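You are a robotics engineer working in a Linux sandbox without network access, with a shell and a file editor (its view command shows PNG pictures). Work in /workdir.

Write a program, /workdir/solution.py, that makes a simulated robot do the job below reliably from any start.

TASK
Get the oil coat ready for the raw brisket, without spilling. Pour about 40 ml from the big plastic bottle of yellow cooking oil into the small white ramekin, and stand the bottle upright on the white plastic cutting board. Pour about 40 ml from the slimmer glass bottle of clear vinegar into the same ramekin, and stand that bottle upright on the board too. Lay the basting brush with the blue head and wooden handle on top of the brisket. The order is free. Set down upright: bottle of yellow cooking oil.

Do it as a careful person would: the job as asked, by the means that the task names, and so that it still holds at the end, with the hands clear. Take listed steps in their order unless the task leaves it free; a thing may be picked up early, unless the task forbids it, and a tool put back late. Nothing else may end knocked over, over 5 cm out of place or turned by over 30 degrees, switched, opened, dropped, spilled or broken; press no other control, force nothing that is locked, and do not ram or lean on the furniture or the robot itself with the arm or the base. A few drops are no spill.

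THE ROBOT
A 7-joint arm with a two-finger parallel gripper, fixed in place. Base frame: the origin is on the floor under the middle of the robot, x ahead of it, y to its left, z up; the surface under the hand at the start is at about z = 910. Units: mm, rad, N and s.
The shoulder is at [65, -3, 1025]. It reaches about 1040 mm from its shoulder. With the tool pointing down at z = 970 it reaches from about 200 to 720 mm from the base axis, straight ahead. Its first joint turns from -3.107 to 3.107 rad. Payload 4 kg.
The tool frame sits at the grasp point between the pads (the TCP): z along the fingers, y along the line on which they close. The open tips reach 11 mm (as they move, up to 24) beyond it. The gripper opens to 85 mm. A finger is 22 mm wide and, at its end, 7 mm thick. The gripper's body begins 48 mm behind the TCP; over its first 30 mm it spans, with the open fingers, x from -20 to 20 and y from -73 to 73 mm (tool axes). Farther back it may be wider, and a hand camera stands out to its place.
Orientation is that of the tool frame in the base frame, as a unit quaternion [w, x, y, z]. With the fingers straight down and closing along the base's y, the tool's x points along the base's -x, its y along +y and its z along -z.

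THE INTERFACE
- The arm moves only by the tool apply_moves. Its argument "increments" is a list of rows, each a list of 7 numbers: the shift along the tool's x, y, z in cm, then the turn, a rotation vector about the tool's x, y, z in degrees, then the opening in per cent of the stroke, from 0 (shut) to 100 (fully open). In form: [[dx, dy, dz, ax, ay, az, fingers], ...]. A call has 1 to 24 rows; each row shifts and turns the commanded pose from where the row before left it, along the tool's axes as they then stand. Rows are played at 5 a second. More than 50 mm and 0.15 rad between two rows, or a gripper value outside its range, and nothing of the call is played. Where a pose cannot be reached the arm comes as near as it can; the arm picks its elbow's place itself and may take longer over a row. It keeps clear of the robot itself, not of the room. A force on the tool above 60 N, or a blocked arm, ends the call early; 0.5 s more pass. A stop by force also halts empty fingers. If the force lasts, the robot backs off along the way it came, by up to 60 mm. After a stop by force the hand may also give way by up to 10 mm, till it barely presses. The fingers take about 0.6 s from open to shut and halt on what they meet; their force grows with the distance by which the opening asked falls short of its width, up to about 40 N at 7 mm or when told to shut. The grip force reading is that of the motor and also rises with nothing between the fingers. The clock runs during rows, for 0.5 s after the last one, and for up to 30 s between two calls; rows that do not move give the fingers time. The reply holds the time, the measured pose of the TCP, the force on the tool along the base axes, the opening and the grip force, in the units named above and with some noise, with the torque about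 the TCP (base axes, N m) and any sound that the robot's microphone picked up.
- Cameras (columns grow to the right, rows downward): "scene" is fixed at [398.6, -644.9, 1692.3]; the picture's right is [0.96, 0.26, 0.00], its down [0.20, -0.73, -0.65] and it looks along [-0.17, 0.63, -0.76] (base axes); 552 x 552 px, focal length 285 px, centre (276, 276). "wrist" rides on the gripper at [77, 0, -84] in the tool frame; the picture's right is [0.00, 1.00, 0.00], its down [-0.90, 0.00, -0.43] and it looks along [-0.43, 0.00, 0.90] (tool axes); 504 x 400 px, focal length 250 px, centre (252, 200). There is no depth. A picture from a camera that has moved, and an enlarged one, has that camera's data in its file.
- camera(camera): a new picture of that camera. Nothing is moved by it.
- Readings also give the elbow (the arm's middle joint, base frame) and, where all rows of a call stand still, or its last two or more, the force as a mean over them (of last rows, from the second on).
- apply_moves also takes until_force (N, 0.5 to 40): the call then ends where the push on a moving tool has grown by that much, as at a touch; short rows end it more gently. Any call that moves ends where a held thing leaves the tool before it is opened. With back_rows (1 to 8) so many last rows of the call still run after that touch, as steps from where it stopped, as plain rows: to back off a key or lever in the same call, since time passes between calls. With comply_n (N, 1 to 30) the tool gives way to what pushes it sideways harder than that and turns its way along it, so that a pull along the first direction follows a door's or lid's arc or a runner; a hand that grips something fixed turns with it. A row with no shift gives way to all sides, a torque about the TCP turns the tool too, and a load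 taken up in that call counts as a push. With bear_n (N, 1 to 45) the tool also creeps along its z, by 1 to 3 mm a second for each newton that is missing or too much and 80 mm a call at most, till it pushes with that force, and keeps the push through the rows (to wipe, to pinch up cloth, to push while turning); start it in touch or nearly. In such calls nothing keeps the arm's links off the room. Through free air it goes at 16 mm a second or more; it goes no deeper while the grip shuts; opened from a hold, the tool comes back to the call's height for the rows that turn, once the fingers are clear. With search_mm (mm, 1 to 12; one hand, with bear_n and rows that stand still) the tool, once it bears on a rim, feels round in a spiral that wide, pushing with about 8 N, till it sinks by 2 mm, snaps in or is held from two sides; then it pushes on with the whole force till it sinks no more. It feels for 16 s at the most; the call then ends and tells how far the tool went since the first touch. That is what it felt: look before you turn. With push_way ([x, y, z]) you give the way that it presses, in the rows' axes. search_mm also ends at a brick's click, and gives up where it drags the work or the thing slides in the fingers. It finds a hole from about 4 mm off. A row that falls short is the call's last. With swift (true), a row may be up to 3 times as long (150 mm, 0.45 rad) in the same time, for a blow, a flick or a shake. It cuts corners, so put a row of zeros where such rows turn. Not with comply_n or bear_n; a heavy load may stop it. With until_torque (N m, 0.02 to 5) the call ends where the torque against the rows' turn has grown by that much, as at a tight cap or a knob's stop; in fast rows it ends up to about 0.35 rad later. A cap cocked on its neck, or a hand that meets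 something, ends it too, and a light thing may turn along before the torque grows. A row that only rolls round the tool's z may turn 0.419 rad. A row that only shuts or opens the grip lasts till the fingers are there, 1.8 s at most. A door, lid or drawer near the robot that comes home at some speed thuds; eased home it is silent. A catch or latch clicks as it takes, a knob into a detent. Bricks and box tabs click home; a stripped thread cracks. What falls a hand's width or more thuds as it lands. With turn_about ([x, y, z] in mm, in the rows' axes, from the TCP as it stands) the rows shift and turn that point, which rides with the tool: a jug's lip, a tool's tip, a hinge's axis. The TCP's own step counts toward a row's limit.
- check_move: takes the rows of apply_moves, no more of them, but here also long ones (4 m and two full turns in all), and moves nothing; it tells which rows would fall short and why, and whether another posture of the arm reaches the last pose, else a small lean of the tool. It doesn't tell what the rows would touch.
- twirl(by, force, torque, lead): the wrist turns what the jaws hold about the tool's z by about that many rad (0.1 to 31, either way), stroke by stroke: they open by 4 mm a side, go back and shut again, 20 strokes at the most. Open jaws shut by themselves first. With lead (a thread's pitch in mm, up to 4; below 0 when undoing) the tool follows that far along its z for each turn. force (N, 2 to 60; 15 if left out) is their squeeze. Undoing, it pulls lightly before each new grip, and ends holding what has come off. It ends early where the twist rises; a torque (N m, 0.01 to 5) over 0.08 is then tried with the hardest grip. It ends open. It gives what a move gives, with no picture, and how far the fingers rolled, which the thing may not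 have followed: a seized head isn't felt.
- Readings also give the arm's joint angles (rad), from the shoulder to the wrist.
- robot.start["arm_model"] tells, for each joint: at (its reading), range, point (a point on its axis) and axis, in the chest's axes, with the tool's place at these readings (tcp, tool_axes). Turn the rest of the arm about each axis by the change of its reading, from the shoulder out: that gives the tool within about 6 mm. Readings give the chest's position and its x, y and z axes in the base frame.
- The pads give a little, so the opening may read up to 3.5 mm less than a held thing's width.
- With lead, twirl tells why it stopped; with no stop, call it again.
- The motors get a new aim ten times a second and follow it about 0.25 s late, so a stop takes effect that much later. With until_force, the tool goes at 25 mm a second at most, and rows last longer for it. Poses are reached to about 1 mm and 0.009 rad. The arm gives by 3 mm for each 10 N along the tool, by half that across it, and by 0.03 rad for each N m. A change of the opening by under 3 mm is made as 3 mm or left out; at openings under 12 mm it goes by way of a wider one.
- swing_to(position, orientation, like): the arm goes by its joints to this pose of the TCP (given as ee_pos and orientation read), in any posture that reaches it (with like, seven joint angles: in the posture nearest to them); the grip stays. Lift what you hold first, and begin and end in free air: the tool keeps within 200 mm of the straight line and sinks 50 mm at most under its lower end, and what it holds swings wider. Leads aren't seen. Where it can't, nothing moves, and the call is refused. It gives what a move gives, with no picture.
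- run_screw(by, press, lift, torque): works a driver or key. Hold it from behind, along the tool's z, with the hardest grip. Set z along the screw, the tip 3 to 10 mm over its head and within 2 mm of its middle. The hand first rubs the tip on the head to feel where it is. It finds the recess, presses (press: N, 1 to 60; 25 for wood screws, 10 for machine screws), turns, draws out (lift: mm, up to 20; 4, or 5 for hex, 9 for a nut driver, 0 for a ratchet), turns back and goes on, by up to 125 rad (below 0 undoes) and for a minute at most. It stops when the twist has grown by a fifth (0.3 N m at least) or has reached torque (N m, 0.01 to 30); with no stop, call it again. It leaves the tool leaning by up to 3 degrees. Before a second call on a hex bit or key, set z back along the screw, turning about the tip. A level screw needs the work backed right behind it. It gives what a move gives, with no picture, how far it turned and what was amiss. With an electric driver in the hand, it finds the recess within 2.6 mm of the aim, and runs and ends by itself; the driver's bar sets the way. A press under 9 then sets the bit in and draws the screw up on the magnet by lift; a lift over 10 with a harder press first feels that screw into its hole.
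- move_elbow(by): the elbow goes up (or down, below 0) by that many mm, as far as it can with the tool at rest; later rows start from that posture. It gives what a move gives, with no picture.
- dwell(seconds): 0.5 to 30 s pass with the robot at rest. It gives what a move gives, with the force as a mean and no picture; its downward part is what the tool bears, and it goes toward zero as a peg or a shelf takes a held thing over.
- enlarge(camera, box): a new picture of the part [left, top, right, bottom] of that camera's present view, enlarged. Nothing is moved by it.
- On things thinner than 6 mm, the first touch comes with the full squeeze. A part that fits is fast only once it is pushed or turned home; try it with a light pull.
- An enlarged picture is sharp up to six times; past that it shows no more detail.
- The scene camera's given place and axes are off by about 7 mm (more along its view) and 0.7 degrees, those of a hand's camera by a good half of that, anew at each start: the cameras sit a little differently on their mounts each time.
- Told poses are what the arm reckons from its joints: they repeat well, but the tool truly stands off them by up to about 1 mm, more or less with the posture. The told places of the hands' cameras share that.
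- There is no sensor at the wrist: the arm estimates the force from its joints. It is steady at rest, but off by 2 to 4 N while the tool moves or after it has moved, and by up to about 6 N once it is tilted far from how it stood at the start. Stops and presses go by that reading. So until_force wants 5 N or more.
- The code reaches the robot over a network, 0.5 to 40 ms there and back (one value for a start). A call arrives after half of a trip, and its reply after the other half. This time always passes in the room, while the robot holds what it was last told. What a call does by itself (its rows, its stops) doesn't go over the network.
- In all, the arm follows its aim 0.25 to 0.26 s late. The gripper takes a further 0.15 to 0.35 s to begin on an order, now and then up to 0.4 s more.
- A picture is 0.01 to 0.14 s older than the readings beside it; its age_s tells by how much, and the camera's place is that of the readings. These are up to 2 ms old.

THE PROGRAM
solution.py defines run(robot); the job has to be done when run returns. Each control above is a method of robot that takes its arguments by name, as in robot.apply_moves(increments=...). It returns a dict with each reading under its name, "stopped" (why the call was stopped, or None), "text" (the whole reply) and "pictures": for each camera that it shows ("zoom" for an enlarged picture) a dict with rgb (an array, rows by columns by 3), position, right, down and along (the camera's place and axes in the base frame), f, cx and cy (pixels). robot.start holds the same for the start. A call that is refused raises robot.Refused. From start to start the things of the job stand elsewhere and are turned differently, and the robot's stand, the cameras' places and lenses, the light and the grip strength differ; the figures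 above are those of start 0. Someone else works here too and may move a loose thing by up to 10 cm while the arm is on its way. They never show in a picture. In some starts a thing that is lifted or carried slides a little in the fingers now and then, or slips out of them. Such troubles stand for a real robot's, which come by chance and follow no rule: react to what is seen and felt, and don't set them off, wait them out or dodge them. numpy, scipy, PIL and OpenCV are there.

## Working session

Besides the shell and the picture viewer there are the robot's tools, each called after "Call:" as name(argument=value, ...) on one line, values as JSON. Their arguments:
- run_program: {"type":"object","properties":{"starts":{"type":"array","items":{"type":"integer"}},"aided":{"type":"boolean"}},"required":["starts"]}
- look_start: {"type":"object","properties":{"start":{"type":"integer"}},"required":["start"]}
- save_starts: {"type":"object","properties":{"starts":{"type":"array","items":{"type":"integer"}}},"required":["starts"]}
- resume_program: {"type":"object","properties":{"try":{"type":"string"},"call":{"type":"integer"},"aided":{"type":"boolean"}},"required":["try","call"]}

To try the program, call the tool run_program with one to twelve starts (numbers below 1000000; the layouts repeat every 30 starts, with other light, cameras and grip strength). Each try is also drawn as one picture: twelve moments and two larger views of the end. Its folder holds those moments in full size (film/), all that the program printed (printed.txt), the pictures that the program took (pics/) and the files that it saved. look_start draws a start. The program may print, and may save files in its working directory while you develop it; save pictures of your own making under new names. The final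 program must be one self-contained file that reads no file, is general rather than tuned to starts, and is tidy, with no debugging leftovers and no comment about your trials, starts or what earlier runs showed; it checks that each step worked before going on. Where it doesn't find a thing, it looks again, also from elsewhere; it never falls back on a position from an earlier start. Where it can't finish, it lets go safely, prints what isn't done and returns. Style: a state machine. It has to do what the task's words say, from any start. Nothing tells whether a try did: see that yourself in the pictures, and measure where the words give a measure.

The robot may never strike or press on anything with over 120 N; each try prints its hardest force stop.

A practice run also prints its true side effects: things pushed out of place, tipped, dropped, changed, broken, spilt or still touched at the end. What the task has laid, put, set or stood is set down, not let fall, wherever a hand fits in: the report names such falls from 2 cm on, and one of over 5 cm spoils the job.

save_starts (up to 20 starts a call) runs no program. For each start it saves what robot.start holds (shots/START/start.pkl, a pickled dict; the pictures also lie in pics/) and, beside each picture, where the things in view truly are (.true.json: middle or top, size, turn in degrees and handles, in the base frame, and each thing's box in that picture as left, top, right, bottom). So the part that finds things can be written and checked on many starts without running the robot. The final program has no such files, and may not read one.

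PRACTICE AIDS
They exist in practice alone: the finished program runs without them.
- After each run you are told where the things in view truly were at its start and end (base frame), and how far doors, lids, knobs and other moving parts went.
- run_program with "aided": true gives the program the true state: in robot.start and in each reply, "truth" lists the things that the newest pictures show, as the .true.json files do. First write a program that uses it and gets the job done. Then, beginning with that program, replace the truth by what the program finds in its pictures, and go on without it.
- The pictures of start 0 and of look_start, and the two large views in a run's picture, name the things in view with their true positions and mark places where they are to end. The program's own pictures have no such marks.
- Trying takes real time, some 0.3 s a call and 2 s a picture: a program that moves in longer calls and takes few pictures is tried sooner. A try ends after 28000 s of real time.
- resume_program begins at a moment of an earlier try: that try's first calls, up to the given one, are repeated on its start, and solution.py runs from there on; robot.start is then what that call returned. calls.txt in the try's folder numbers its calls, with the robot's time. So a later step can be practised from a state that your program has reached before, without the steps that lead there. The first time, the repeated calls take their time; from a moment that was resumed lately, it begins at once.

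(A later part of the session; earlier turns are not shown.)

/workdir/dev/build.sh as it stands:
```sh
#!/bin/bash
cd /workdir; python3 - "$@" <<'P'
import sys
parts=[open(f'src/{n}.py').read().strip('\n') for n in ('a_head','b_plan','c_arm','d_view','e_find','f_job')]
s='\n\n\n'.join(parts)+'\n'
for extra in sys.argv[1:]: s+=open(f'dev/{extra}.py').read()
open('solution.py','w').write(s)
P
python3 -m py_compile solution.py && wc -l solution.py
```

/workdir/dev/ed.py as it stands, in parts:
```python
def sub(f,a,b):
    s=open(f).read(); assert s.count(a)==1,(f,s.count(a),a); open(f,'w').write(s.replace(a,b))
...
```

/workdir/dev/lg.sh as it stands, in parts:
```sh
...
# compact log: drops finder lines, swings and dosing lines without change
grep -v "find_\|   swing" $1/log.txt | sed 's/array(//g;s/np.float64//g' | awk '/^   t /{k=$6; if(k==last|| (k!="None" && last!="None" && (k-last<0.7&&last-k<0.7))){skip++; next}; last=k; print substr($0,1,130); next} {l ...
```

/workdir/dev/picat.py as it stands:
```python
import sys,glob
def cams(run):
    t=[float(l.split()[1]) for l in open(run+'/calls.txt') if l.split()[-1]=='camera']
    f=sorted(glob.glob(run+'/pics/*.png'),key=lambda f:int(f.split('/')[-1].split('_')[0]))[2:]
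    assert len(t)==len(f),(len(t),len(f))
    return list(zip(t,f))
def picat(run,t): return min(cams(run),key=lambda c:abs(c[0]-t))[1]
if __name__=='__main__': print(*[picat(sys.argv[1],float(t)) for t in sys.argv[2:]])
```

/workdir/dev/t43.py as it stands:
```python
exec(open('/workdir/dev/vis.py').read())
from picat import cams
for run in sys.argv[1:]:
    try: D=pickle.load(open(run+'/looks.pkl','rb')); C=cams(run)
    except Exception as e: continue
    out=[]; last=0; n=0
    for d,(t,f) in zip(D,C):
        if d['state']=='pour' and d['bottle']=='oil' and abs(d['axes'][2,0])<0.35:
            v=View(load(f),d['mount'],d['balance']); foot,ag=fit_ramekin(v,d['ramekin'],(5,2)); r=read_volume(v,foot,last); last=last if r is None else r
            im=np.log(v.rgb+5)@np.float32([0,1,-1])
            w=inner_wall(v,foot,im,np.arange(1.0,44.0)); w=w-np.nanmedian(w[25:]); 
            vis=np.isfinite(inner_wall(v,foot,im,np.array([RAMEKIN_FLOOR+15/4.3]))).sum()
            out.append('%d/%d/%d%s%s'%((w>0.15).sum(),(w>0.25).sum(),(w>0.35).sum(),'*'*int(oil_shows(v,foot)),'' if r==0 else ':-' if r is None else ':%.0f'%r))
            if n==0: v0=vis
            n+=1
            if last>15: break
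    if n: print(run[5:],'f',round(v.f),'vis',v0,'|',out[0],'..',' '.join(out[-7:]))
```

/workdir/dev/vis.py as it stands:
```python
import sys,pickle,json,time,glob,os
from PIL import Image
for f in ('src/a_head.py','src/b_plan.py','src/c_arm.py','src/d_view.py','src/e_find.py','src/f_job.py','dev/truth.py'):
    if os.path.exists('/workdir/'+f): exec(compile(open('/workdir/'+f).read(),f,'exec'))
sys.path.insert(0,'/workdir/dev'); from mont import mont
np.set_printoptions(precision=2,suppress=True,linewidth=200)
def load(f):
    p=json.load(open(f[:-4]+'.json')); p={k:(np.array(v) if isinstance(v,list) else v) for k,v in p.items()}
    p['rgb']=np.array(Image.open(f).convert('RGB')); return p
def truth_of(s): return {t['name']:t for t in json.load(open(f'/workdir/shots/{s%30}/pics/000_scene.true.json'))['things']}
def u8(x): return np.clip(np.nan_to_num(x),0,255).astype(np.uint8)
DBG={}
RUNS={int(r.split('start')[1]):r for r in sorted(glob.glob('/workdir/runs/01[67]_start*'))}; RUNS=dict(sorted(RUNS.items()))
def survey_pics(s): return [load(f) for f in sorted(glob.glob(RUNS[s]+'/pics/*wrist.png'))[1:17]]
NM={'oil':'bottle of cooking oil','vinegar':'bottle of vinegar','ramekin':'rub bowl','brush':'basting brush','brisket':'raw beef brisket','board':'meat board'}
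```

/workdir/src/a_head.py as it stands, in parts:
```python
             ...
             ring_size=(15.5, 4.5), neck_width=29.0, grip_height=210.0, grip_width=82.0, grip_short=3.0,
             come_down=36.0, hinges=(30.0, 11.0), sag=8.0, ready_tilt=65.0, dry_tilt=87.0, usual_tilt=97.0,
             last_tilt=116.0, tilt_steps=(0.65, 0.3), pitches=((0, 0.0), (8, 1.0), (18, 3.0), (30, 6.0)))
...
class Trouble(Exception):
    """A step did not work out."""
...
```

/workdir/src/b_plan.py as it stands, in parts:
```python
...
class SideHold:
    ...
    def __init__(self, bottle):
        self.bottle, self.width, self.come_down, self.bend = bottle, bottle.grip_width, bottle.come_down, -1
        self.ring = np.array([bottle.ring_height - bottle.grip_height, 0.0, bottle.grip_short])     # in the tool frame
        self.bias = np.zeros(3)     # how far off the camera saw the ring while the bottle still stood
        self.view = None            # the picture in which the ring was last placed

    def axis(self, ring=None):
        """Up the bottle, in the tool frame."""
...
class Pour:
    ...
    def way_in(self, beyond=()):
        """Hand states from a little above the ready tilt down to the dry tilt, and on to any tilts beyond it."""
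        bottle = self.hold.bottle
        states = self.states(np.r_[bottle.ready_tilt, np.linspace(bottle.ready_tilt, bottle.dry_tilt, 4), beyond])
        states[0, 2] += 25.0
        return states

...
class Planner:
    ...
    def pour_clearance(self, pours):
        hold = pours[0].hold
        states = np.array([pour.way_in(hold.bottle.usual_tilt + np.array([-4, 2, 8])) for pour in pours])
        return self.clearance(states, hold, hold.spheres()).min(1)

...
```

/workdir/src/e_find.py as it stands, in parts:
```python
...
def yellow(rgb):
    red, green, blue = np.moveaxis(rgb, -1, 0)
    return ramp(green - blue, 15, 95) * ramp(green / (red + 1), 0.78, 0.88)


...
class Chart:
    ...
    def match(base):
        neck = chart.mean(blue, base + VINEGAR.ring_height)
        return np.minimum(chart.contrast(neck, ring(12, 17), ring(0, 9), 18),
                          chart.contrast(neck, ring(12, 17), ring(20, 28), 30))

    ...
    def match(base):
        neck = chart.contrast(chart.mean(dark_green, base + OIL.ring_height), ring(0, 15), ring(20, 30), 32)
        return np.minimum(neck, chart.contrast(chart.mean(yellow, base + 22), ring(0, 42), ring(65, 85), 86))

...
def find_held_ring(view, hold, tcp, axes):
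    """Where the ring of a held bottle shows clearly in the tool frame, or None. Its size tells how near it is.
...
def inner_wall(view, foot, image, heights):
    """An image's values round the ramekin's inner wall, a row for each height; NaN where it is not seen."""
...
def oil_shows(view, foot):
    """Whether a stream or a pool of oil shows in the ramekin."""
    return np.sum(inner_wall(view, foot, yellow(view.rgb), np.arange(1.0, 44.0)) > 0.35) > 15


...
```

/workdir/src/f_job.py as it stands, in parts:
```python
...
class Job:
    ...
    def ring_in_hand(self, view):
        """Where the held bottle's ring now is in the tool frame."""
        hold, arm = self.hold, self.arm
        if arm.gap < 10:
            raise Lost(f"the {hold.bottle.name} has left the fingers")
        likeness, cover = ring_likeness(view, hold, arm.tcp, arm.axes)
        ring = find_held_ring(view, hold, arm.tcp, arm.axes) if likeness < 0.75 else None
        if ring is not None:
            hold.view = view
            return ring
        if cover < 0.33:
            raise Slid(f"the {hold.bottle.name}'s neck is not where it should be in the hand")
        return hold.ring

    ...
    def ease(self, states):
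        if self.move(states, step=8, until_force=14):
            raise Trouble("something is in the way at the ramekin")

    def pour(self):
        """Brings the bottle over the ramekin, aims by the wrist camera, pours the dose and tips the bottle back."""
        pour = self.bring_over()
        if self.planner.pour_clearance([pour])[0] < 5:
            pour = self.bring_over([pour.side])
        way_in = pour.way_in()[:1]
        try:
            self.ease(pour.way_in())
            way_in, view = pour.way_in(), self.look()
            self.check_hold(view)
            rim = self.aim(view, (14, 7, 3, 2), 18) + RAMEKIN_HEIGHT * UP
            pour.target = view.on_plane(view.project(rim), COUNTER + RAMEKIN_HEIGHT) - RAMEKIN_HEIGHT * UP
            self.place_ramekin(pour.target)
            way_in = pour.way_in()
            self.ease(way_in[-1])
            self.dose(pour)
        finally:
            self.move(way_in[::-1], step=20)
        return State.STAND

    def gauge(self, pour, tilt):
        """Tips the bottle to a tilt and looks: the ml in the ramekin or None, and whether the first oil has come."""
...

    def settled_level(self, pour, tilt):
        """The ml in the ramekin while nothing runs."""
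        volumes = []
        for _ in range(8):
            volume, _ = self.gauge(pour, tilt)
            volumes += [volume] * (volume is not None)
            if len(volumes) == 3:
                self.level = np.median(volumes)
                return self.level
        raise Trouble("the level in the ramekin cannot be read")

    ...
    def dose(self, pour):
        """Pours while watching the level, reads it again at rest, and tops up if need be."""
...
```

View /workdir/dev/m.png

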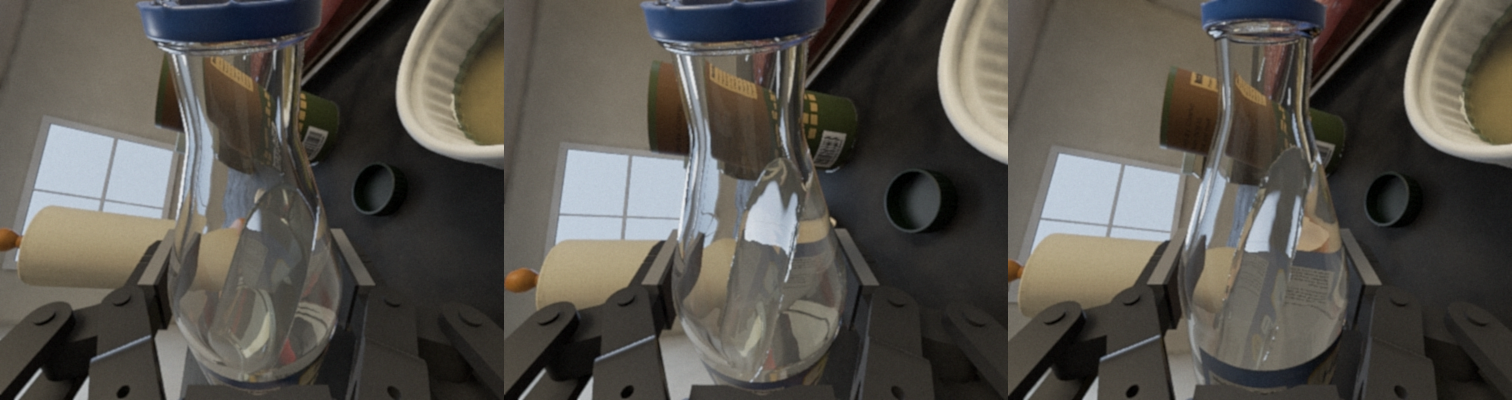

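```bash
cd /workdir; cat dev/ed.py; python3 - <<'P'
import sys; sys.path.insert(0,'dev')
from ed import *
sub(A,"ready_tilt=65.0, dry_tilt=87.0","ready_tilt=65.0, dry_tilt=89.0")
sub(E,'''    """Whether a stream or a pool of oil shows in the ramekin."""
    return np.sum(inner_wall(view, foot, yellow(view.rgb), np.arange(1.0, 44.0)) > 0.35) > 15
''','''    """Whether drops, a stream or a pool of oil show in the ramekin, as spots yellower than its dry wall."""
    tint = inner_wall(view, foot, np.log(view.rgb + 5) @ np.float32([0, 1, -1]), np.arange(1.0, 44.0))
    tint = tint[np.isfinite(tint)]
    return len(tint) > 0 and np.sum(tint > np.median(tint) + 0.25) > 15
''')
sub(B,"""        self.view = None            # the picture in which the ring was last placed
""","""        self.view = None            # the picture in which the ring was last placed
        self.alike = 1.0            # how like that one a later picture was in which the ring could not be placed
""")
sub(F,"""        ring = find_held_ring(view, hold, arm.tcp, arm.axes) if likeness < 0.75 else None
        if ring is not None:
            hold.view = view
            return ring
""","""        if likeness < min(0.75, hold.alike - 0.08):
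            ring = find_held_ring(view, hold, arm.tcp, arm.axes)
            if ring is not None:
                hold.view, hold.alike = view, 1.0
                return ring
            hold.alike = likeness
""")
sub(F,"""            self.ease(way_in[-1])
            self.dose(pour)
""","""            self.ease(way_in[-1])
            self.bring_level_in_sight(pour)
            self.dose(pour)
""")
sub(F,'''    def settled_level(self, pour, tilt):
''','''    def bring_level_in_sight(self, pour):
        """Pitches the hand further down while the level lies beyond the picture's edge."""
        for _ in range(4):
            if self.gauge(pour, pour.hold.bottle.dry_tilt)[0] is not None:
                return
            pour.pitch += 0.06
            if self.planner.pour_clearance([pour])[0] < 5:
                break
            self.ease(pour.way_in()[-1])
        raise Trouble("the level in the ramekin is not in sight")

    def settled_level(self, pour, tilt):
''')
P
python3 dev/t43.py runs/030* runs/029* runs/028* runs/026* 2>&1 | grep -v Warn
```

```text
def sub(f,a,b):
    s=open(f).read(); assert s.count(a)==1,(f,s.count(a),a); open(f,'w').write(s.replace(a,b))
def block(f,a,b,new):
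    s=open(f).read(); assert s.count(a)==1,(f,a); i=s.index(a); j=s.index(b,i+1) if b else len(s); open(f,'w').write(s[:i]+new+s[j:])
A,B,C,D,E,F=(f'/workdir/src/{n}.py' for n in ('a_head','b_plan','c_arm','d_view','e_find','f_job'))
030_start300 f 250 vis 35 | 0/0/0 .. 18/0/0 26/0/0 13/0/0 17/0/0 222/182/166* 316/271/229* 826/779/746*:19
030_start301 f 250 vis 78 | 0/0/0 .. 0/0/0:14 0/0/0:13 0/0/0:14 36/24/3*:13 47/33/23*:14 213/161/81*:14 278/207/88*:24
030_start303 f 250 vis 73 | 0/0/0 .. 1/0/0 4/0/0 6/0/0 2/0/0 106/86/66* 338/286/250* 644/624/593*:17
030_start306 f 250 vis 81 | 0/0/0 .. 2/0/0 2/0/0 193/175/158* 183/157/127* 536/480/444* 656/618/583*:13 751/712/677*:26
030_start307 f 250 vis 69 | 0/0/0 .. 5/0/0 1/0/0 1/0/0 166/132/111* 126/99/79* 381/331/295* 718/650/624*:16
030_start309 f 250 vis 38 | 0/0/0 .. 0/0/0 0/0/0 0/0/0 127/114/108* 416/389/351* 530/513/491*:12 598/576/557*:18
030_start310 f 250 vis 74 | 0/0/0 .. 0/0/0 0/0/0 0/0/0 0/0/0 11/6/3 183/168/154*:14 214/200/182*:16
030_start315 f 250 vis 80 | 0/0/0 .. 0/0/0 0/0/0 0/0/0 0/0/0 58/34/21*:14 229/207/190*:14 615/554/489*:20
030_start317 f 250 vis 54 | 0/0/0 .. 11/3/1:13 0/0/0:11 21/15/8:12 26/22/17*:13 344/295/208*:14 533/449/310*:11 630/549/374*:23
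030_start320 f 250 vis 64 | 2/0/0 .. 2/0/0 4/0/0 3/0/0 4/0/0 12/5/2 213/188/159* 583/535/507*:16
030_start321 f 250 vis 87 | 0/0/0 .. 0/0/0 3/0/0 0/0/0 67/38/4* 161/118/69* 731/668/618*:14 856/811/760*:28
030_start327 f 250 vis 94 | 0/0/0 .. 1/0/0 0/0/0 96/72/55* 140/101/85* 312/258/231* 528/474/470*:15 685/638/583*:21
029_start11 f 250 vis 73 | 0/0/0 .. 0/0/0 0/0/0 0/0/0 0/0/0 19/4/0 321/296/254*:9 498/453/418*:16
029_start14 f 250 vis 65 | 2/0/0 .. 1/0/0:14 3/0/0:14 4/0/0:13 2/0/0:13 0/0/0:14 3/0/0:15 5/0/0:15
029_start16 f 250 vis 47 | 0/0/0 .. 0/0/0 0/0/0 0/0/0 45/23/15*:11 98/72/48*:12 231/196/168*:13 1030/956/844*:18
029_start28 f 250 vis 63 | 0/0/0 .. 0/0/0 0/0/0 0/0/0 188/139/109*:8 571/460/359*:10 628/518/440*:15 667/539/398*:20
029_start4 f 250 vis 62 | 0/0/0 .. 0/0/0 0/0/0 0/0/0 0/0/0 114/93/75* 271/236/209* 465/450/432*:18
029_start8 f 250 vis 56 | 0/0/0 .. 0/0/0 0/0/0 0/0/0 0/0/0 0/0/0 0/0/0 429/286/42*:39
028_start14 f 250 vis 86 | 0/0/0 .. 0/0/0 0/0/0 0/0/0 77/37/22*:13 177/149/136*:12 361/299/268*:11 677/642/589*:20
028_start19 f 250 vis 67 | 0/0/0 .. 0/0/0 0/0/0 0/0/0 82/61/41* 180/158/143* 272/255/229* 918/882/861*:22
028_start2 f 250 vis 59 | 0/0/0 .. 0/0/0 0/0/0 0/0/0 0/0/0 0/0/0 117/76/62* 770/712/641*:17
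028_start22 f 250 vis 83 | 0/0/0 .. 0/0/0 0/0/0 0/0/0 60/32/18*:10 249/211/180*:11 482/412/343*:11 729/649/547*:16
028_start4 f 250 vis 71 | 0/0/0 .. 0/0/0 0/0/0 93/71/38* 163/124/86* 91/67/42* 272/225/190* 601/570/539*:17
028_start8 f 250 vis 53 | 0/0/0 .. 0/0/0 0/0/0 0/0/0 105/88/73*:14 193/162/122*:13 602/546/491*:15 697/645/573*:21
026_start13 f 250 vis 82 | 2/0/0 .. 28/0/0 37/0/0 38/0/0 166/122/108* 301/249/222* 767/682/636*:11 918/858/824*:16
026_start22 f 250 vis 85 | 0/0/0 .. 7/5/2 136/113/90*:10 84/70/62*:10 661/587/472*:12 733/645/531*:13 713/646/526*:14 799/731/606*:19
026_start5 f 250 vis 99 | 0/0/0 .. 0/0/0 0/0/0 0/0/0 34/16/8 253/228/212* 773/732/705*:11 906/869/840*:21
026_start8 f 250 vis 75 | 0/0/0 .. 0/0/0 0/0/0
```

```bash
cd /workdir; dev/build.sh log
```

```text
1894 solution.py
```

Call:
run_program(starts=[309,335,342,343,348,353,354,355,356,359,351,332], aided=true)

```text
start 309: the program ran to its end; ended at 314 s after 293 calls; force stops 0; side effects: none; picture: runs/031_start309/film.png
truly, at the start (base frame, mm): bottle of cooking oil middle [517.0, 217.0, 1053.0], turned -1.0 degrees; rub bowl middle [430.0, 42.0, 933.0], turned 5.0 degrees; meat board top [450.0, 540.0, 921.0], turned 90.0 degrees; bottle of vinegar middle [402.0, 270.0, 1026.0], turned -179.0 degrees; basting brush middle [600.0, 350.0, 916.0], turned 90.0 degrees; raw beef brisket middle [585.0, -171.0, 932.0]; plastic board middle [450.0, 540.0, 915.0], turned 90.0 degrees
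truly, at the end (base frame, mm): bottle of cooking oil middle [489.0, 597.0, 1064.0], turned 25.0 degrees; rub bowl middle [430.0, 42.0, 933.0], turned 5.0 degrees; meat board top [450.0, 540.0, 921.0], turned 90.0 degrees; bottle of vinegar middle [384.0, 472.0, 1037.0], turned -169.0 degrees; basting brush middle [588.0, -178.0, 958.0], turned -19.0 degrees; raw beef brisket middle [585.0, -171.0, 932.0]
truly, parts that move: salt dial turns from -90 (shut) to 120 (open) degrees: 0 at the start, 0 to 0 on the way, 0 at the end; utensil drawer slides from 0 (shut) to 385 (open) mm: 0 at the start, 0 to 0 on the way, 0 at the end; kitchen scale tare button slides from 0 (shut) to 2 (open) mm: -0 at the start, -0 to -0 on the way, -0 at the end; dial turns from 0 (shut) to 355 (open) degrees: 0 at the start, 0 to 0 on the way, 0 at the end; corner drawer slides from 0 (shut) to 425 (open) mm: 0 at the start, 0 to 0 on the way, 0 at the end; head of the pepper mill turns from 0 (shut) to 3600 (open) degrees: -0 at the start, -0 to -0 on the way, -0 at the end
poured 42 ml of oil
poured 38 ml of vinegar
The job is done.

start 335: the program ran to its end; ended at 319 s after 301 calls; force stops 0; side effects: none; picture: runs/031_start335/film.png
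truly, at the start (base frame, mm): bottle of cooking oil middle [476.0, 161.0, 1053.0], turned 60.0 degrees; rub bowl middle [373.0, 24.0, 933.0], turned 16.0 degrees; meat board top [400.0, 490.0, 921.0], turned 90.0 degrees; bottle of vinegar middle [345.0, 242.0, 1026.0], turned -57.0 degrees; basting brush middle [550.0, 300.0, 916.0], turned 90.0 degrees; raw beef brisket middle [535.0, -221.0, 932.0]; salt dial middle [549.0, -42.0, 1066.0], turned to 0.0 degrees (shut -90.0, open 120.0); salt canister middle [550.0, -40.0, 989.0], turned 90.0 degrees; green oil cap middle [467.0, 32.0, 916.0], turned 90.0 degrees; used paper towel middle [611.0, 63.0, 923.0], its own corners [[566.0, 149.0, 911.0], [554.0, 71.0, 938.0], [664.0, 61.0, 936.0], [681.0, 102.0, 910.0]], 61% lying open; grey baking sheet middle [517.0, -228.0, 919.0], turned 89.0 degrees; pepper lid middle [747.0, -84.0, 1039.0], turned 55.0 degrees; paper towel on the roll middle [791.0, 92.0, 1066.0], its own corners [[867.0, 129.0, 930.0], [887.0, 108.0, 1200.0], [743.0, 148.0, 1201.0], [743.0, 148.0, 930.0]], 5% lying open
truly, at the end (base frame, mm): bottle of cooking oil middle [405.0, 598.0, 1064.0], turned 120.0 degrees; rub bowl middle [373.0, 24.0, 933.0], turned 16.0 degrees; meat board top [400.0, 490.0, 921.0], turned 90.0 degrees; bottle of vinegar middle [335.0, 428.0, 1037.0], turned -37.0 degrees; basting brush middle [540.0, -230.0, 959.0], turned -20.0 degrees; raw beef brisket middle [535.0, -221.0, 932.0]
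truly, parts that move: salt dial turns from -90 (shut) to 120 (open) degrees: 0 at the start, 0 to 0 on the way, 0 at the end; utensil drawer slides from 0 (shut) to 385 (open) mm: 0 at the start, 0 to 0 on the way, 0 at the end; dial turns from 0 (shut) to 355 (open) degrees: 0 at the start, 0 to 0 on the way, 0 at the end; head of the pepper mill turns from 0 (shut) to 3600 (open) degrees: -0 at the start, -0 to -0 on the way, -0 at the end; kitchen scale tare button slides from 0 (shut) to 2 (open) mm: -0 at the start, -0 to -0 on the way, -0 at the end; corner drawer slides from 0 (shut) to 425 (open) mm: 0 at the start, 0 to 0 on the way, 0 at the end
poured 43 ml of oil
poured 36 ml of vinegar
The job is done.

start 342: the program ran to its end; ended at 394 s after 330 calls; force stops 0; side effects: none; picture: runs/031_start342/film.png
truly, at the start (base frame, mm): bottle of cooking oil middle [576.0, 161.0, 1053.0], turned 60.0 degrees; rub bowl middle [445.0, 70.0, 933.0], turned 95.0 degrees; meat board top [500.0, 490.0, 921.0], turned 90.0 degrees; bottle of vinegar middle [444.0, 220.0, 1026.0], turned -138.0 degrees; basting brush middle [650.0, 300.0, 916.0], turned 90.0 degrees; raw beef brisket middle [635.0, -221.0, 932.0]
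truly, at the end (base frame, mm): bottle of cooking oil middle [462.0, 604.0, 1064.0], turned 69.0 degrees; rub bowl middle [445.0, 70.0, 933.0], turned 95.0 degrees; meat board top [500.0, 490.0, 921.0], turned 90.0 degrees; bottle of vinegar middle [438.0, 420.0, 1037.0], turned -119.0 degrees; basting brush middle [640.0, -220.0, 958.0], turned -17.0 degrees; raw beef brisket middle [635.0, -221.0, 932.0]
truly, parts that move: salt dial turns from -90 (shut) to 120 (open) degrees: 0 at the start, 0 to 0 on the way, 0 at the end; head of the pepper mill turns from 0 (shut) to 3600 (open) degrees: -0 at the start, -0 to -0 on the way, -0 at the end; dial turns from 0 (shut) to 355 (open) degrees: 0 at the start, 0 to 0 on the way, 0 at the end; kitchen scale tare button slides from 0 (shut) to 2 (open) mm: -0 at the start, -0 to -0 on the way, -0 at the end; corner drawer slides from 0 (shut) to 425 (open) mm: 0 at the start, 0 to 0 on the way, 0 at the end
poured 37 ml of oil
poured 36 ml of vinegar
PICK_BRUSH: the held thing left the fingers
The job is done.

start 343: the program ran to its end; ended at 318 s after 301 calls; force stops 0; side effects: none; picture: runs/031_start343/film.png
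truly, at the start (base frame, mm): bottle of cooking oil middle [576.0, 261.0, 1053.0], turned 60.0 degrees; rub bowl middle [447.0, 127.0, 933.0], turned -173.0 degrees; meat board top [500.0, 590.0, 921.0], turned 90.0 degrees; bottle of vinegar middle [446.0, 314.0, 1026.0], turned 15.0 degrees; basting brush middle [650.0, 400.0, 916.0], turned 90.0 degrees; raw beef brisket middle [635.0, -121.0, 932.0]; salt dial middle [649.0, 58.0, 1066.0], turned to 0.0 degrees (shut -90.0, open 120.0); green oil cap middle [567.0, 132.0, 916.0], turned 90.0 degrees; salt canister middle [650.0, 60.0, 989.0], turned 90.0 degrees; used paper towel middle [711.0, 163.0, 923.0], its own corners [[666.0, 249.0, 911.0], [654.0, 171.0, 938.0], [764.0, 161.0, 936.0], [781.0, 202.0, 910.0]], 61% lying open
truly, at the end (base frame, mm): bottle of cooking oil middle [461.0, 699.0, 1064.0], turned 70.0 degrees; rub bowl middle [447.0, 127.0, 933.0], turned -173.0 degrees; meat board top [500.0, 590.0, 921.0], turned 90.0 degrees; bottle of vinegar middle [435.0, 464.0, 1037.0], turned 25.0 degrees; basting brush middle [639.0, -128.0, 958.0], turned -21.0 degrees; raw beef brisket middle [635.0, -121.0, 932.0]
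truly, parts that move: salt dial turns from -90 (shut) to 120 (open) degrees: 0 at the start, 0 to 0 on the way, 0 at the end; utensil drawer slides from 0 (shut) to 385 (open) mm: 0 at the start, 0 to 0 on the way, 0 at the end; head of the pepper mill turns from 0 (shut) to 3600 (open) degrees: -0 at the start, -0 to -0 on the way, -0 at the end; dial turns from 0 (shut) to 355 (open) degrees: 0 at the start, 0 to 0 on the way, 0 at the end; kitchen scale tare button slides from 0 (shut) to 2 (open) mm: -0 at the start, -0 to -0 on the way, -0 at the end
poured 42 ml of oil
poured 37 ml of vinegar
The job is done.

start 348: the program ran to its end; ended at 321 s after 304 calls; force stops 0; side effects: none; picture: runs/031_start348/film.png
truly, at the start (base frame, mm): bottle of cooking oil middle [526.0, 211.0, 1053.0], turned 60.0 degrees; rub bowl middle [440.0, 55.0, 933.0], turned -1.0 degrees; meat board top [450.0, 540.0, 921.0], turned 90.0 degrees; bottle of vinegar middle [440.0, 313.0, 1026.0], turned 90.0 degrees; basting brush middle [600.0, 350.0, 916.0], turned 90.0 degrees; raw beef brisket middle [585.0, -171.0, 932.0]; green oil cap middle [517.0, 82.0, 916.0], turned 90.0 degrees; salt dial middle [599.0, 9.0, 1066.0], turned to 0.0 degrees (shut -90.0, open 120.0); salt canister middle [600.0, 10.0, 989.0], turned 90.0 degrees
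truly, at the end (base frame, mm): bottle of cooking oil middle [491.0, 600.0, 1064.0], turned 115.0 degrees; rub bowl middle [440.0, 55.0, 933.0], turned -1.0 degrees; meat board top [450.0, 540.0, 921.0], turned 90.0 degrees; bottle of vinegar middle [379.0, 666.0, 1037.0], turned 141.0 degrees; basting brush middle [587.0, -174.0, 958.0], turned -22.0 degrees; raw beef brisket middle [585.0, -171.0, 932.0]
truly, parts that move: salt dial turns from -90 (shut) to 120 (open) degrees: 0 at the start, 0 to 0 on the way, 0 at the end; kitchen scale tare button slides from 0 (shut) to 2 (open) mm: -0 at the start, -0 to -0 on the way, -0 at the end; dial turns from 0 (shut) to 355 (open) degrees: 0 at the start, 0 to 0 on the way, 0 at the end; head of the pepper mill turns from 0 (shut) to 3600 (open) degrees: -0 at the start, -0 to -0 on the way, -0 at the end
poured 40 ml of oil
poured 42 ml of vinegar
The job is done.

start 353: the program ran to its end; ended at 333 s after 326 calls; force stops 0; side effects: none; picture: runs/031_start353/film.png
truly, at the start (base frame, mm): bottle of cooking oil middle [526.0, 211.0, 1053.0], turned 60.0 degrees; rub bowl middle [409.0, 46.0, 933.0], turned 129.0 degrees; meat board top [450.0, 540.0, 921.0], turned 90.0 degrees; bottle of vinegar middle [390.0, 278.0, 1026.0], turned 82.0 degrees; basting brush middle [600.0, 350.0, 916.0], turned 90.0 degrees; raw beef brisket middle [585.0, -171.0, 932.0]; plastic board middle [450.0, 540.0, 915.0], turned 90.0 degrees
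truly, at the end (base frame, mm): bottle of cooking oil middle [448.0, 602.0, 1064.0], turned 120.0 degrees; rub bowl middle [409.0, 46.0, 933.0], turned 129.0 degrees; meat board top [450.0, 540.0, 921.0], turned 90.0 degrees; bottle of vinegar middle [382.0, 480.0, 1037.0], turned 87.0 degrees; basting brush middle [588.0, -179.0, 958.0], turned -21.0 degrees; raw beef brisket middle [585.0, -171.0, 932.0]
truly, parts that move: salt dial turns from -90 (shut) to 120 (open) degrees: 0 at the start, 0 to 0 on the way, 0 at the end; kitchen scale tare button slides from 0 (shut) to 2 (open) mm: -0 at the start, -0 to -0 on the way, -0 at the end; head of the pepper mill turns from 0 (shut) to 3600 (open) degrees: -0 at the start, -0 to -0 on the way, -0 at the end; dial turns from 0 (shut) to 355 (open) degrees: 0 at the start, 0 to 0 on the way, 0 at the end; corner drawer slides from 0 (shut) to 425 (open) mm: 0 at the start, 0 to 0 on the way, 0 at the end
poured 45 ml of oil
poured 37 ml of vinegar
The job is done.

start 354: the program ran to its end; ended at 310 s after 287 calls; force stops 0; side effects: none; picture: runs/031_start354/film.png
truly, at the start (base frame, mm): bottle of cooking oil middle [476.0, 161.0, 1053.0], turned 60.0 degrees; rub bowl middle [380.0, 50.0, 933.0], turned 90.0 degrees; meat board top [400.0, 490.0, 921.0], turned 90.0 degrees; bottle of vinegar middle [360.0, 214.0, 1026.0], turned 87.0 degrees; basting brush middle [550.0, 300.0, 916.0], turned 90.0 degrees; raw beef brisket middle [535.0, -221.0, 932.0]; salt dial middle [549.0, -41.0, 1066.0], turned to 0.0 degrees (shut -90.0, open 120.0); salt canister middle [550.0, -40.0, 989.0], turned 90.0 degrees; green oil cap middle [467.0, 32.0, 916.0], turned 90.0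 degrees; used paper towel middle [611.0, 64.0, 923.0], its own corners [[566.0, 150.0, 911.0], [554.0, 71.0, 938.0], [664.0, 62.0, 936.0], [681.0, 102.0, 910.0]], 61% lying open; grey baking sheet middle [517.0, -228.0, 919.0], turned 89.0 degrees; pepper lid middle [748.0, -84.0, 1039.0], turned 55.0 degrees; jar of black pepper middle [748.0, -84.0, 977.0], turned 55.0 degrees; paper towel on the roll middle [791.0, 93.0, 1066.0], its own corners [[867.0, 130.0, 930.0], [887.0, 109.0, 1200.0], [743.0, 148.0, 1201.0], [743.0, 149.0, 930.0]], 5% lying open; roll of paper towels middle [792.0, 120.0, 1069.0], turned 90.0 degrees
truly, at the end (base frame, mm): bottle of cooking oil middle [397.0, 597.0, 1064.0], turned 122.0 degrees; rub bowl middle [380.0, 50.0, 933.0], turned 90.0 degrees; meat board top [400.0, 490.0, 921.0], turned 90.0 degrees; bottle of vinegar middle [333.0, 422.0, 1037.0], turned 112.0 degrees; basting brush middle [540.0, -229.0, 958.0], turned -21.0 degrees; raw beef brisket middle [535.0, -221.0, 932.0]
truly, parts that move: salt dial turns from -90 (shut) to 120 (open) degrees: 0 at the start, 0 to 0 on the way, 0 at the end; utensil drawer slides from 0 (shut) to 385 (open) mm: 0 at the start, 0 to 0 on the way, 0 at the end; dial turns from 0 (shut) to 355 (open) degrees: 0 at the start, 0 to 0 on the way, 0 at the end; head of the pepper mill turns from 0 (shut) to 3600 (open) degrees: -0 at the start, -0 to -0 on the way, -0 at the end; kitchen scale tare button slides from 0 (shut) to 2 (open) mm: -0 at the start, -0 to -0 on the way, -0 at the end; corner drawer slides from 0 (shut) to 425 (open) mm: 0 at the start, 0 to 0 on the way, 0 at the end
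poured 38 ml of oil
poured 37 ml of vinegar
The job is done.

start 355: the program ran to its end; ended at 312 s after 288 calls; force stops 0; side effects: none; picture: runs/031_start355/film.png
truly, at the start (base frame, mm): bottle of cooking oil middle [576.0, 261.0, 1053.0], turned 60.0 degrees; rub bowl middle [459.0, 97.0, 933.0], turned 178.0 degrees; meat board top [500.0, 590.0, 921.0], turned 90.0 degrees; bottle of vinegar middle [447.0, 329.0, 1026.0], turned 85.0 degrees; basting brush middle [650.0, 400.0, 916.0], turned 90.0 degrees; raw beef brisket middle [635.0, -121.0, 932.0]; salt dial middle [649.0, 58.0, 1066.0], turned to 0.0 degrees (shut -90.0, open 120.0); salt canister middle [650.0, 60.0, 989.0], turned 90.0 degrees; grey baking sheet middle [617.0, -128.0, 919.0], turned 89.0 degrees; green oil cap middle [567.0, 132.0, 916.0], turned 90.0 degrees
truly, at the end (base frame, mm): bottle of cooking oil middle [454.0, 706.0, 1064.0], turned 69.0 degrees; rub bowl middle [459.0, 97.0, 933.0], turned 178.0 degrees; meat board top [500.0, 590.0, 921.0], turned 90.0 degrees; bottle of vinegar middle [429.0, 463.0, 1037.0], turned 90.0 degrees; basting brush middle [638.0, -126.0, 958.0], turned -20.0 degrees; raw beef brisket middle [635.0, -121.0, 932.0]
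truly, parts that move: salt dial turns from -90 (shut) to 120 (open) degrees: 0 at the start, 0 to 0 on the way, 0 at the end; utensil drawer slides from 0 (shut) to 385 (open) mm: 0 at the start, 0 to 0 on the way, 0 at the end; kitchen scale tare button slides from 0 (shut) to 2 (open) mm: -0 at the start, -0 to -0 on the way, -0 at the end; head of the pepper mill turns from 0 (shut) to 3600 (open) degrees: -0 at the start, -0 to -0 on the way, -0 at the end; dial turns from 0 (shut) to 355 (open) degrees: 0 at the start, 0 to 0 on the way, 0 at the end
poured 41 ml of oil
poured 37 ml of vinegar
The job is done.

start 356: the program ran to its end; ended at 350 s after 356 calls; force stops 0; side effects: none; picture: runs/031_start356/film.png
truly, at the start (base frame, mm): bottle of cooking oil middle [521.0, -223.0, 1053.0], turned 15.0 degrees; rub bowl middle [312.0, -294.0, 933.0], turned 137.0 degrees; meat board top [700.0, 63.0, 921.0], turned 45.0 degrees; bottle of vinegar middle [461.0, -96.0, 1026.0], turned -99.0 degrees; basting brush middle [672.0, -177.0, 916.0], turned 45.0 degrees; raw beef brisket middle [293.0, -534.0, 932.0]
truly, at the end (base frame, mm): bottle of cooking oil middle [774.0, 135.0, 1064.0], turned -54.0 degrees; rub bowl middle [312.0, -294.0, 933.0], turned 137.0 degrees; meat board top [700.0, 63.0, 921.0], turned 45.0 degrees; bottle of vinegar middle [612.0, 66.0, 1037.0], turned -85.0 degrees; basting brush middle [294.0, -538.0, 958.0], turned -68.0 degrees; raw beef brisket middle [293.0, -535.0, 932.0]
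truly, parts that move: salt dial turns from -90 (shut) to 120 (open) degrees: 0 at the start, 0 to 0 on the way, 0 at the end; dial turns from 0 (shut) to 355 (open) degrees: 0 at the start, 0 to 0 on the way, 0 at the end; head of the pepper mill turns from 0 (shut) to 3600 (open) degrees: -0 at the start, -0 to -0 on the way, -0 at the end; kitchen scale tare button slides from 0 (shut) to 2 (open) mm: -0 at the start, -0 to -0 on the way, -0 at the end; utensil drawer slides from 0 (shut) to 385 (open) mm: 0 at the start, 0 to 0 on the way, 0 at the end; corner drawer slides from 0 (shut) to 425 (open) mm: 0 at the start, 0 to 0 on the way, 0 at the end
poured 40 ml of oil
poured 38 ml of vinegar
The job is done.

start 359: the program ran to its end; ended at 322 s after 278 calls; force stops 0; side effects: none; picture: runs/031_start359/film.png
truly, at the start (base frame, mm): bottle of cooking oil middle [526.0, 211.0, 1053.0], turned 60.0 degrees; rub bowl middle [430.0, 100.0, 933.0], turned 90.0 degrees; meat board top [450.0, 540.0, 921.0], turned 90.0 degrees; bottle of vinegar middle [386.0, 253.0, 1026.0], turned -88.0 degrees; basting brush middle [600.0, 350.0, 916.0], turned 90.0 degrees; raw beef brisket middle [585.0, -171.0, 932.0]; salt dial middle [599.0, 9.0, 1066.0], turned to 0.0 degrees (shut -90.0, open 120.0); salt canister middle [600.0, 10.0, 989.0], turned 90.0 degrees; green oil cap middle [517.0, 82.0, 916.0], turned 90.0 degrees; grey baking sheet middle [567.0, -178.0, 919.0], turned 89.0 degrees; used paper towel middle [661.0, 114.0, 923.0], its own corners [[616.0, 200.0, 911.0], [604.0, 121.0, 938.0], [714.0, 112.0, 936.0], [731.0, 152.0, 910.0]], 61% lying open
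truly, at the end (base frame, mm): bottle of cooking oil middle [497.0, 597.0, 1064.0], turned 110.0 degrees; rub bowl middle [430.0, 100.0, 933.0], turned 90.0 degrees; meat board top [450.0, 540.0, 921.0], turned 90.0 degrees; bottle of vinegar middle [388.0, 471.0, 1037.0], turned -79.0 degrees; basting brush middle [588.0, -183.0, 958.0], turned -20.0 degrees; raw beef brisket middle [585.0, -171.0, 932.0]
truly, parts that move: salt dial turns from -90 (shut) to 120 (open) degrees: 0 at the start, 0 to 0 on the way, 0 at the end; utensil drawer slides from 0 (shut) to 385 (open) mm: 0 at the start, 0 to 0 on the way, 0 at the end; kitchen scale tare button slides from 0 (shut) to 2 (open) mm: -0 at the start, -0 to -0 on the way, -0 at the end; corner drawer slides from 0 (shut) to 425 (open) mm: 0 at the start, 0 to 0 on the way, 0 at the end; head of the pepper mill turns from 0 (shut) to 3600 (open) degrees: -0 at the start, -0 to -0 on the way, -0 at the end
poured 41 ml of oil
poured 39 ml of vinegar
The job is done.

start 351: the program ran to its end; ended at 322 s after 287 calls; force stops 0; side effects: none; picture: runs/031_start351/film.png
truly, at the start (base frame, mm): bottle of cooking oil middle [309.0, 392.0, 1053.0], turned 92.0 degrees; rub bowl middle [313.0, 229.0, 933.0], turned 116.0 degrees; bottle of vinegar middle [568.0, 494.0, 1026.0], turned 1.0 degrees; basting brush middle [500.0, 550.0, 916.0], turned 90.0 degrees; raw beef brisket middle [485.0, 29.0, 932.0]; salt dial middle [499.0, 209.0, 1066.0], turned to 0.0 degrees (shut -90.0, open 120.0); salt canister middle [500.0, 210.0, 989.0], turned 90.0 degrees; green oil cap middle [417.0, 282.0, 916.0], turned 90.0 degrees; used paper towel middle [560.0, 314.0, 923.0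], its own corners [[516.0, 400.0, 911.0], [504.0, 321.0, 938.0], [614.0, 312.0, 936.0], [631.0, 352.0, 910.0]], 61% lying open; pepper lid middle [697.0, 166.0, 1039.0], turned 55.0 degrees; grey baking sheet middle [467.0, 22.0, 919.0], turned 89.0 degrees; paper towel on the roll middle [741.0, 343.0, 1066.0], its own corners [[816.0, 380.0, 930.0], [837.0, 359.0, 1200.0], [693.0, 398.0, 1201.0], [693.0, 399.0, 930.0]], 5% lying open; jar of black pepper middle [697.0, 166.0, 977.0], turned 55.0 degrees; roll of paper towels middle [742.0, 370.0, 1069.0], turned 90.0 degrees; paper towel on the roll middle [761.0, 384.0, 1067.0], its own corners [[693.0, 399.0, 930.0], [693.0, 398.0, 1201.0], [751.0, 315.0, 1204.0], [747.0, 314.0, 933.0]], 3% lying open; wooden towel holder middle [742.0, 370.0, 1089.0], turned 115.0 degrees
truly, at the end (base frame, mm): bottle of cooking oil middle [344.0, 851.0, 1064.0], turned 100.0 degrees; rub bowl middle [313.0, 229.0, 933.0], turned 116.0 degrees; meat board top [350.0, 740.0, 921.0], turned 90.0 degrees; bottle of vinegar middle [282.0, 742.0, 1037.0], turned 51.0 degrees; basting brush middle [493.0, 19.0, 958.0], turned -23.0 degrees; raw beef brisket middle [485.0, 29.0, 932.0]; salt dial middle [499.0, 209.0, 1066.0], turned to 0.0 degrees (shut -90.0, open 120.0); salt canister middle [500.0, 210.0, 989.0], turned 90.0 degrees
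truly, parts that move: salt dial turns from -90 (shut) to 120 (open) degrees: 0 at the start, 0 to 0 on the way, 0 at the end; dial turns from 0 (shut) to 355 (open) degrees: 0 at the start, 0 to 0 on the way, 0 at the end; head of the pepper mill turns from 0 (shut) to 3600 (open) degrees: -0 at the start, -0 to -0 on the way, -0 at the end; kitchen scale tare button slides from 0 (shut) to 2 (open) mm: -0 at the start, -0 to -0 on the way, -0 at the end; corner drawer slides from 0 (shut) to 425 (open) mm: 0 at the start, 0 to 0 on the way, 0 at the end
poured 42 ml of oil
poured 36 ml of vinegar
The job is done.

start 332: the program ran to its end; ended at 458 s after 396 calls; force stops 0; side effects: none; picture: runs/031_start332/film.png
truly, at the start (base frame, mm): bottle of cooking oil middle [542.0, -86.0, 1053.0], turned 53.0 degrees; rub bowl middle [249.0, -130.0, 933.0], turned -74.0 degrees; meat board top [629.0, 205.0, 921.0], turned 45.0 degrees; bottle of vinegar middle [364.0, 12.0, 1026.0], turned -60.0 degrees; basting brush middle [739.0, -165.0, 916.0], turned 131.0 degrees; raw beef brisket middle [222.0, -393.0, 932.0]; salt dial middle [359.0, -276.0, 1066.0], turned to 0.0 degrees (shut -90.0, open 120.0); salt canister middle [361.0, -276.0, 989.0], turned 45.0 degrees; green oil cap middle [353.0, -166.0, 916.0], turned 45.0 degrees; grey baking sheet middle [204.0, -386.0, 919.0], turned 44.0 degrees; pepper lid middle [469.0, -446.0, 1039.0], turned 10.0 degrees; used paper towel middle [476.0, -246.0, 923.0], its own corners [[506.0, -153.0, 911.0], [442.0, -200.0, 938.0], [513.0, -285.0, 936.0], [553.0, -268.0, 910.0]], 61% lying open; jar of black pepper middle [469.0, -446.0, 977.0], turned 10.0 degrees; paper towel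 on the roll middle [625.0, -353.0, 1066.0], its own corners [[704.0, -380.0, 930.0], [704.0, -409.0, 1200.0], [630.0, -280.0, 1201.0], [630.0, -279.0, 930.0]], 5% lying open; roll of paper towels middle [645.0, -334.0, 1069.0], turned 45.0 degrees; paper towel on the roll middle [668.0, -338.0, 1067.0], its own corners [[631.0, -279.0, 930.0], [630.0, -279.0, 1201.0], [613.0, -380.0, 1204.0], [609.0, -377.0, 933.0]], 3% lying open
truly, at the end (base frame, mm): bottle of cooking oil middle [709.0, 276.0, 1064.0], turned 49.0 degrees; rub bowl middle [249.0, -130.0, 933.0], turned -74.0 degrees; meat board top [629.0, 205.0, 921.0], turned 45.0 degrees; bottle of vinegar middle [592.0, 67.0, 1037.0], turned -92.0 degrees; basting brush middle [221.0, -398.0, 958.0], turned -66.0 degrees; raw beef brisket middle [222.0, -393.0, 932.0]
truly, parts that move: salt dial turns from -90 (shut) to 120 (open) degrees: 0 at the start, 0 to 0 on the way, 0 at the end; kitchen scale tare button slides from 0 (shut) to 2 (open) mm: -0 at the start, -0 to -0 on the way, -0 at the end; utensil drawer slides from 0 (shut) to 385 (open) mm: 0 at the start, 0 to 0 on the way, 0 at the end; dial turns from 0 (shut) to 355 (open) degrees: 0 at the start, 0 to 0 on the way, 0 at the end; head of the pepper mill turns from 0 (shut) to 3600 (open) degrees: -0 at the start, -0 to -0 on the way, -0 at the end
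poured 42 ml of oil
poured 40 ml of vinegar
PICK_BRUSH: the fingers did not close on the brush's handle
The job is done.
```

```bash
cd /workdir; for s in 342 332; do echo "--- $s"; sed -n '/== pick_brush/,$p' runs/031_start$s/log.txt | grep -v "find_\|   swing" | sed 's/array(//g;s/np.float64//g' | cut -c1-200 | head -32; done; python3 - <<'P'
import glob,re,numpy as np
R={0:[],1:[]}
for f in sorted(glob.glob('/workdir/runs/03*/log.txt')):
    seq=[]; 
    for l in open(f):
        m=re.match(r'   t (\S+) tilt (\S+) ml (\S+)',l)
        if m and m[3]!='None': seq.append((float(m[1]),float(m[2]),float(m[3])))
    s=np.array(seq)
    for i in range(3,len(s)-2):
        if s[i,1]<s[i-1,1]-3.5 and s[i,0]-s[i-1,0]<8:
            fl,lv=np.polyfit(s[i-3:i,0]-s[i-1,0],s[i-3:i,2],1); fin=np.median(s[i:i+3,2]); k=int(s[i,1]<86.5)
            R[k].append((round(fl,1),round(lv,1),round(fin-lv,1)))
for k in R: print(k,sorted(R[k]))
P
```

```text
--- 342
== pick_brush 235.9 cpu 53
   brush grip ([649.3, 280. , 933. ]), [0.0, 0.0, -1.0]) cpu 0.4
   fingers 0 gap 16.8 tcp [650.  279.8 934.7] t 255.9
!! pick_brush Lost('the held thing left the fingers') 258.5
== recover 258.5 cpu 54
   fingers 100 gap 84.8 tcp [ 622.9  266.9 1060. ] t 260.3
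== survey 264.9 cpu 54
   TRUTH basting brush [650. 300. 916.] -> [635. 261. 922.] tilt 33 at 268.1
   mount [ 1.8 -1.  -3.6] [ 0.9  0.3 -1.1] 0.85
   errors ('board', [ 2. , -0.1])) ('ramekin', [1. , 0.3])) ('oil', [3. , 2.1])) ('vinegar', [ 2. , -2.5])) ('brush', [3., 3.])) brisket ([ 636.6, -224.5,    2.8]), (953.0)) laid False cpu 12.3
== choose 300.4 cpu 67
== pick_brush 300.4 cpu 80
   brush grip ([637.3, 244. , 933. ]), [0.0, 0.0, -1.0]) cpu 0.3
   touch [636.8 238.7 933.1] [-1.6  0.   0.7]
   fingers 0 gap 16.4 tcp [636.6 238.7 935. ] t 336.7
== lay_brush 340.1 cpu 81
   brush lay ([ 617.6, -217.2,  982.5]), [0.0, -0.0, -1.0]) cpu 0.0
   meat 0.32
   slide -2.0 true [23.  1. 13.] held [20.3  0.2 19.5]
   fingers 45.0 gap 38.4 tcp [ 617.6 -217.2  982. ] t 352.1
   fingers 100 gap 84.8 tcp [ 606.2 -212.4 1111.7] t 356.7
== survey 356.7 cpu 81
   TRUTH basting brush [ 628. -222. 1101.] -> [ 640. -220.  958.] tilt 1 at 360.6
   mount [ 1.5 -0.5 -3.8] [ 0.   0.5 -0.1] 0.9
   errors ('board', [1.5, 0.6])) ('ramekin', [1.1, 0.6])) ('oil', [2.2, 4.1])) ('vinegar', [-0.5, -2.5])) ('brush', [2.5, 1.4])) brisket ([ 636.5, -224.6,    2.8]), (953.0)) laid True cpu 14.1
== choose 393.6 cpu 96
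--- 332
== pick_brush 286.0 cpu 60
   brush grip ([ 741.7, -169.9,  934. ]), [0.07, -0.08, -0.99]) cpu 0.4
   touch [ 739.1 -163.3  942.8] [0.6 0.2 1.7]
   touch [ 738.8 -163.4  942.9] [ 0.7 -0.5  1.9]
   fingers 0 gap 0.0 tcp [ 738.8 -163.   944.8] t 306.6
!! pick_brush Trouble("the fingers did not close on the brush's handle") 306.6
== recover 306.6 cpu 61
   fingers 100 gap 85.2 tcp [ 739.3 -163.   944. ] t 308.6
== survey 309.9 cpu 61
   TRUTH basting brush [ 739. -165.  916.] -> [ 668. -108.  916.] tilt 0 at 316.3
   mount [-1.2 -5.   2.1] [ 0.4 -2.4 -2.5] 0.83
   errors ('board', [4.1, 0.1])) ('ramekin', [-0.3,  0. ])) ('oil', [7.1, 1.6])) ('vinegar', [3. , 0.5])) ('brush', [ 0., -3.])) brisket ([ 223.4, -400.7,    2. ]), (954.0)) laid False cpu 14.0
== choose 349.1 cpu 76
== pick_brush 349.1 cpu 95
   brush grip ([ 681.4, -125.9,  933. ]), [-0.0, 0.0, -1.0]) cpu 0.4
   touch [ 680.3 -119.8  933.5] [1.  0.3 1.4]
   fingers 0 gap 17.6 tcp [ 680.3 -119.9  935.8] t 395.6
== lay_brush 398.3 cpu 97
   brush lay ([ 214.6, -382.9,  983.5]), [0.0, -0.0, -1.0]) cpu 0.0
   meat 0.28
   slide -2.0 true [16. -0. 20.] held [19.9 -0.3 19.5]
   fingers 45.0 gap 38.4 tcp [ 214.7 -383.   983. ] t 414.0
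   fingers 100 gap 85.2 tcp [ 214.3 -383.1 1113.5] t 419.0
== survey 419.0 cpu 97
   TRUTH basting brush [ 221. -397. 1093.] -> [ 221. -398.  958.] tilt 1 at 424.4
   mount [-0.8 -3.2  2.4] [-1.1 -1.8 -1.9] 0.84
   errors ('board', [3.6, 0.5])) ('ramekin', [-0.2,  0.1])) ('oil', [6.2, 2.4])) ('vinegar', [3. , 0.5])) ('brush', [-1.5, -0.3])) brisket ([ 223.5, -400.3,    2. ]), (954.0)) laid True cpu 13.4
== choose 457.9 cpu 111
0 [(np.float64(1.6), np.float64(38.5), np.float64(-2.9)), (np.float64(2.1), np.float64(37.0), np.float64(-1.2)), (np.float64(2.3), np.float64(38.7), np.float64(-2.2)), (np.float64(2.6), np.float64(37.7), np.float64(7.1)), (np.float64(2.8), np.float64(37.4), np.float64(-3.0)), (np.float64(2.8), np.float64(37.6), np.float64(4.2)), (np.float64(2.8), np.float64(37.9), np.float64(3.8)), (np.float64(3.1), np.float64(38.5), np.float64(5.3)), (np.float64(4.0), np.float64(36.0), np.float64(6.7)), (np.float64(4.1), np.float64(38.6), np.float64(-0.8)), (np.float64(4.4), np.float64(33.7), np.float64(7.0)), (np.float64(4.4), np.float64(34.0), np.float64(7.3)), (np.float64(4.8), np.float64(35.0), np.float64(4.9)), (np.float64(4.8), np.float64(38.2), np.float64(4.5)), (np.float64(5.0), np.float64(36.0), np.float64(4.5)), (np.float64(5.1), np.float64(33.6), np.float64(8.6)), (np.float64(6.5), np.float64(31.3), np.float64(10.2)), (np.float64(6.5), np.float64(31.7), np.float64(8.9)), (np.float64(7.0), np.float64(34.2), np.float64(5.4)), (np.float64(7.4), np.float64(35.5), np.float64(6.5)), (np.float64(8.5), np.float64(32.7), np.float64(7.9)), (np.float64(8.8), np.float64(33.6), np.float64(8.3)), (np.float64(9.0), np.float64(33.4), np.float64(6.7)), (np.float64(11.1), np.float64(27.6), np.float64(19.6)), (np.float64(13.0), np.float64(26.9), np.float64(7.3)), (np.float64(13.8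), np.float64(24.7), np.float64(8.6)), (np.float64(14.3), np.float64(24.4), np.float64(11.0)), (np.float64(15.1), np.float64(27.8), np.float64(4.2)), (np.float64(15.8), np.float64(26.9), np.float64(7.6)), (np.float64(16.1), np.float64(26.2), np.float64(3.2)), (np.float64(17.2), np.float64(27.4), np.float64(6.0)), (np.float64(17.4), np.float64(29.0), np.float64(7.8))]
1 [(np.float64(0.7), np.float64(73.1), np.float64(-0.3)), (np.float64(0.9), np.float64(74.8), np.float64(0.5)), (np.float64(1.0), np.float64(80.0), np.float64(1.9)), (np.float64(1.5), np.float64(78.0), np.float64(4.3)), (np.float64(1.7), np.float64(75.4), np.float64(1.6)), (np.float64(1.8), np.float64(84.5), np.float64(0.1)), (np.float64(2.0), np.float64(73.3), np.float64(-0.6)), (np.float64(2.1), np.float64(78.2), np.float64(-0.5)), (np.float64(2.7), np.float64(73.8), np.float64(0.7)), (np.float64(2.7), np.float64(73.8), np.float64(1.1)), (np.float64(2.7), np.float64(77.1), np.float64(2.2)), (np.float64(2.9), np.float64(65.7), np.float64(4.1)), (np.float64(3.0), np.float64(78.6), np.float64(0.6)), (np.float64(3.3), np.float64(76.4), np.float64(0.1)), (np.float64(3.5), np.float64(78.7), np.float64(3.6)), (np.float64(3.6), np.float64(78.2), np.float64(4.4)), (np.float64(3.8), np.float64(71.5), np.float64(-1.5)), (np.float64(3.8), np.float64(78.7), np.float64(2.6)), (np.float64(3.9), np.float64(74.9), np.float64(0.3)), (np.float64(3.9), np.float64(78.2), np.float64(1.3)), (np.float64(4.0), np.float64(72.8), np.float64(2.9)), (np.float64(4.1), np.float64(71.1), np.float64(-2.5)), (np.float64(4.1), np.float64(84.0), np.float64(0.9)), (np.float64(4.6), np.float64(73.6), np.float64(-0.4)), (np.float64(4.6), np.float64(78.7), np.float64(1.0)), (np.float64(4.6), np.float64(83.4), np.float64(-1.9)), (np.float64(4.9),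 np.float64(76.4), np.float64(3.2)), (np.float64(6.0), np.float64(72.1), np.float64(-0.9)), (np.float64(6.7), np.float64(80.3), np.float64(-3.7))]
```

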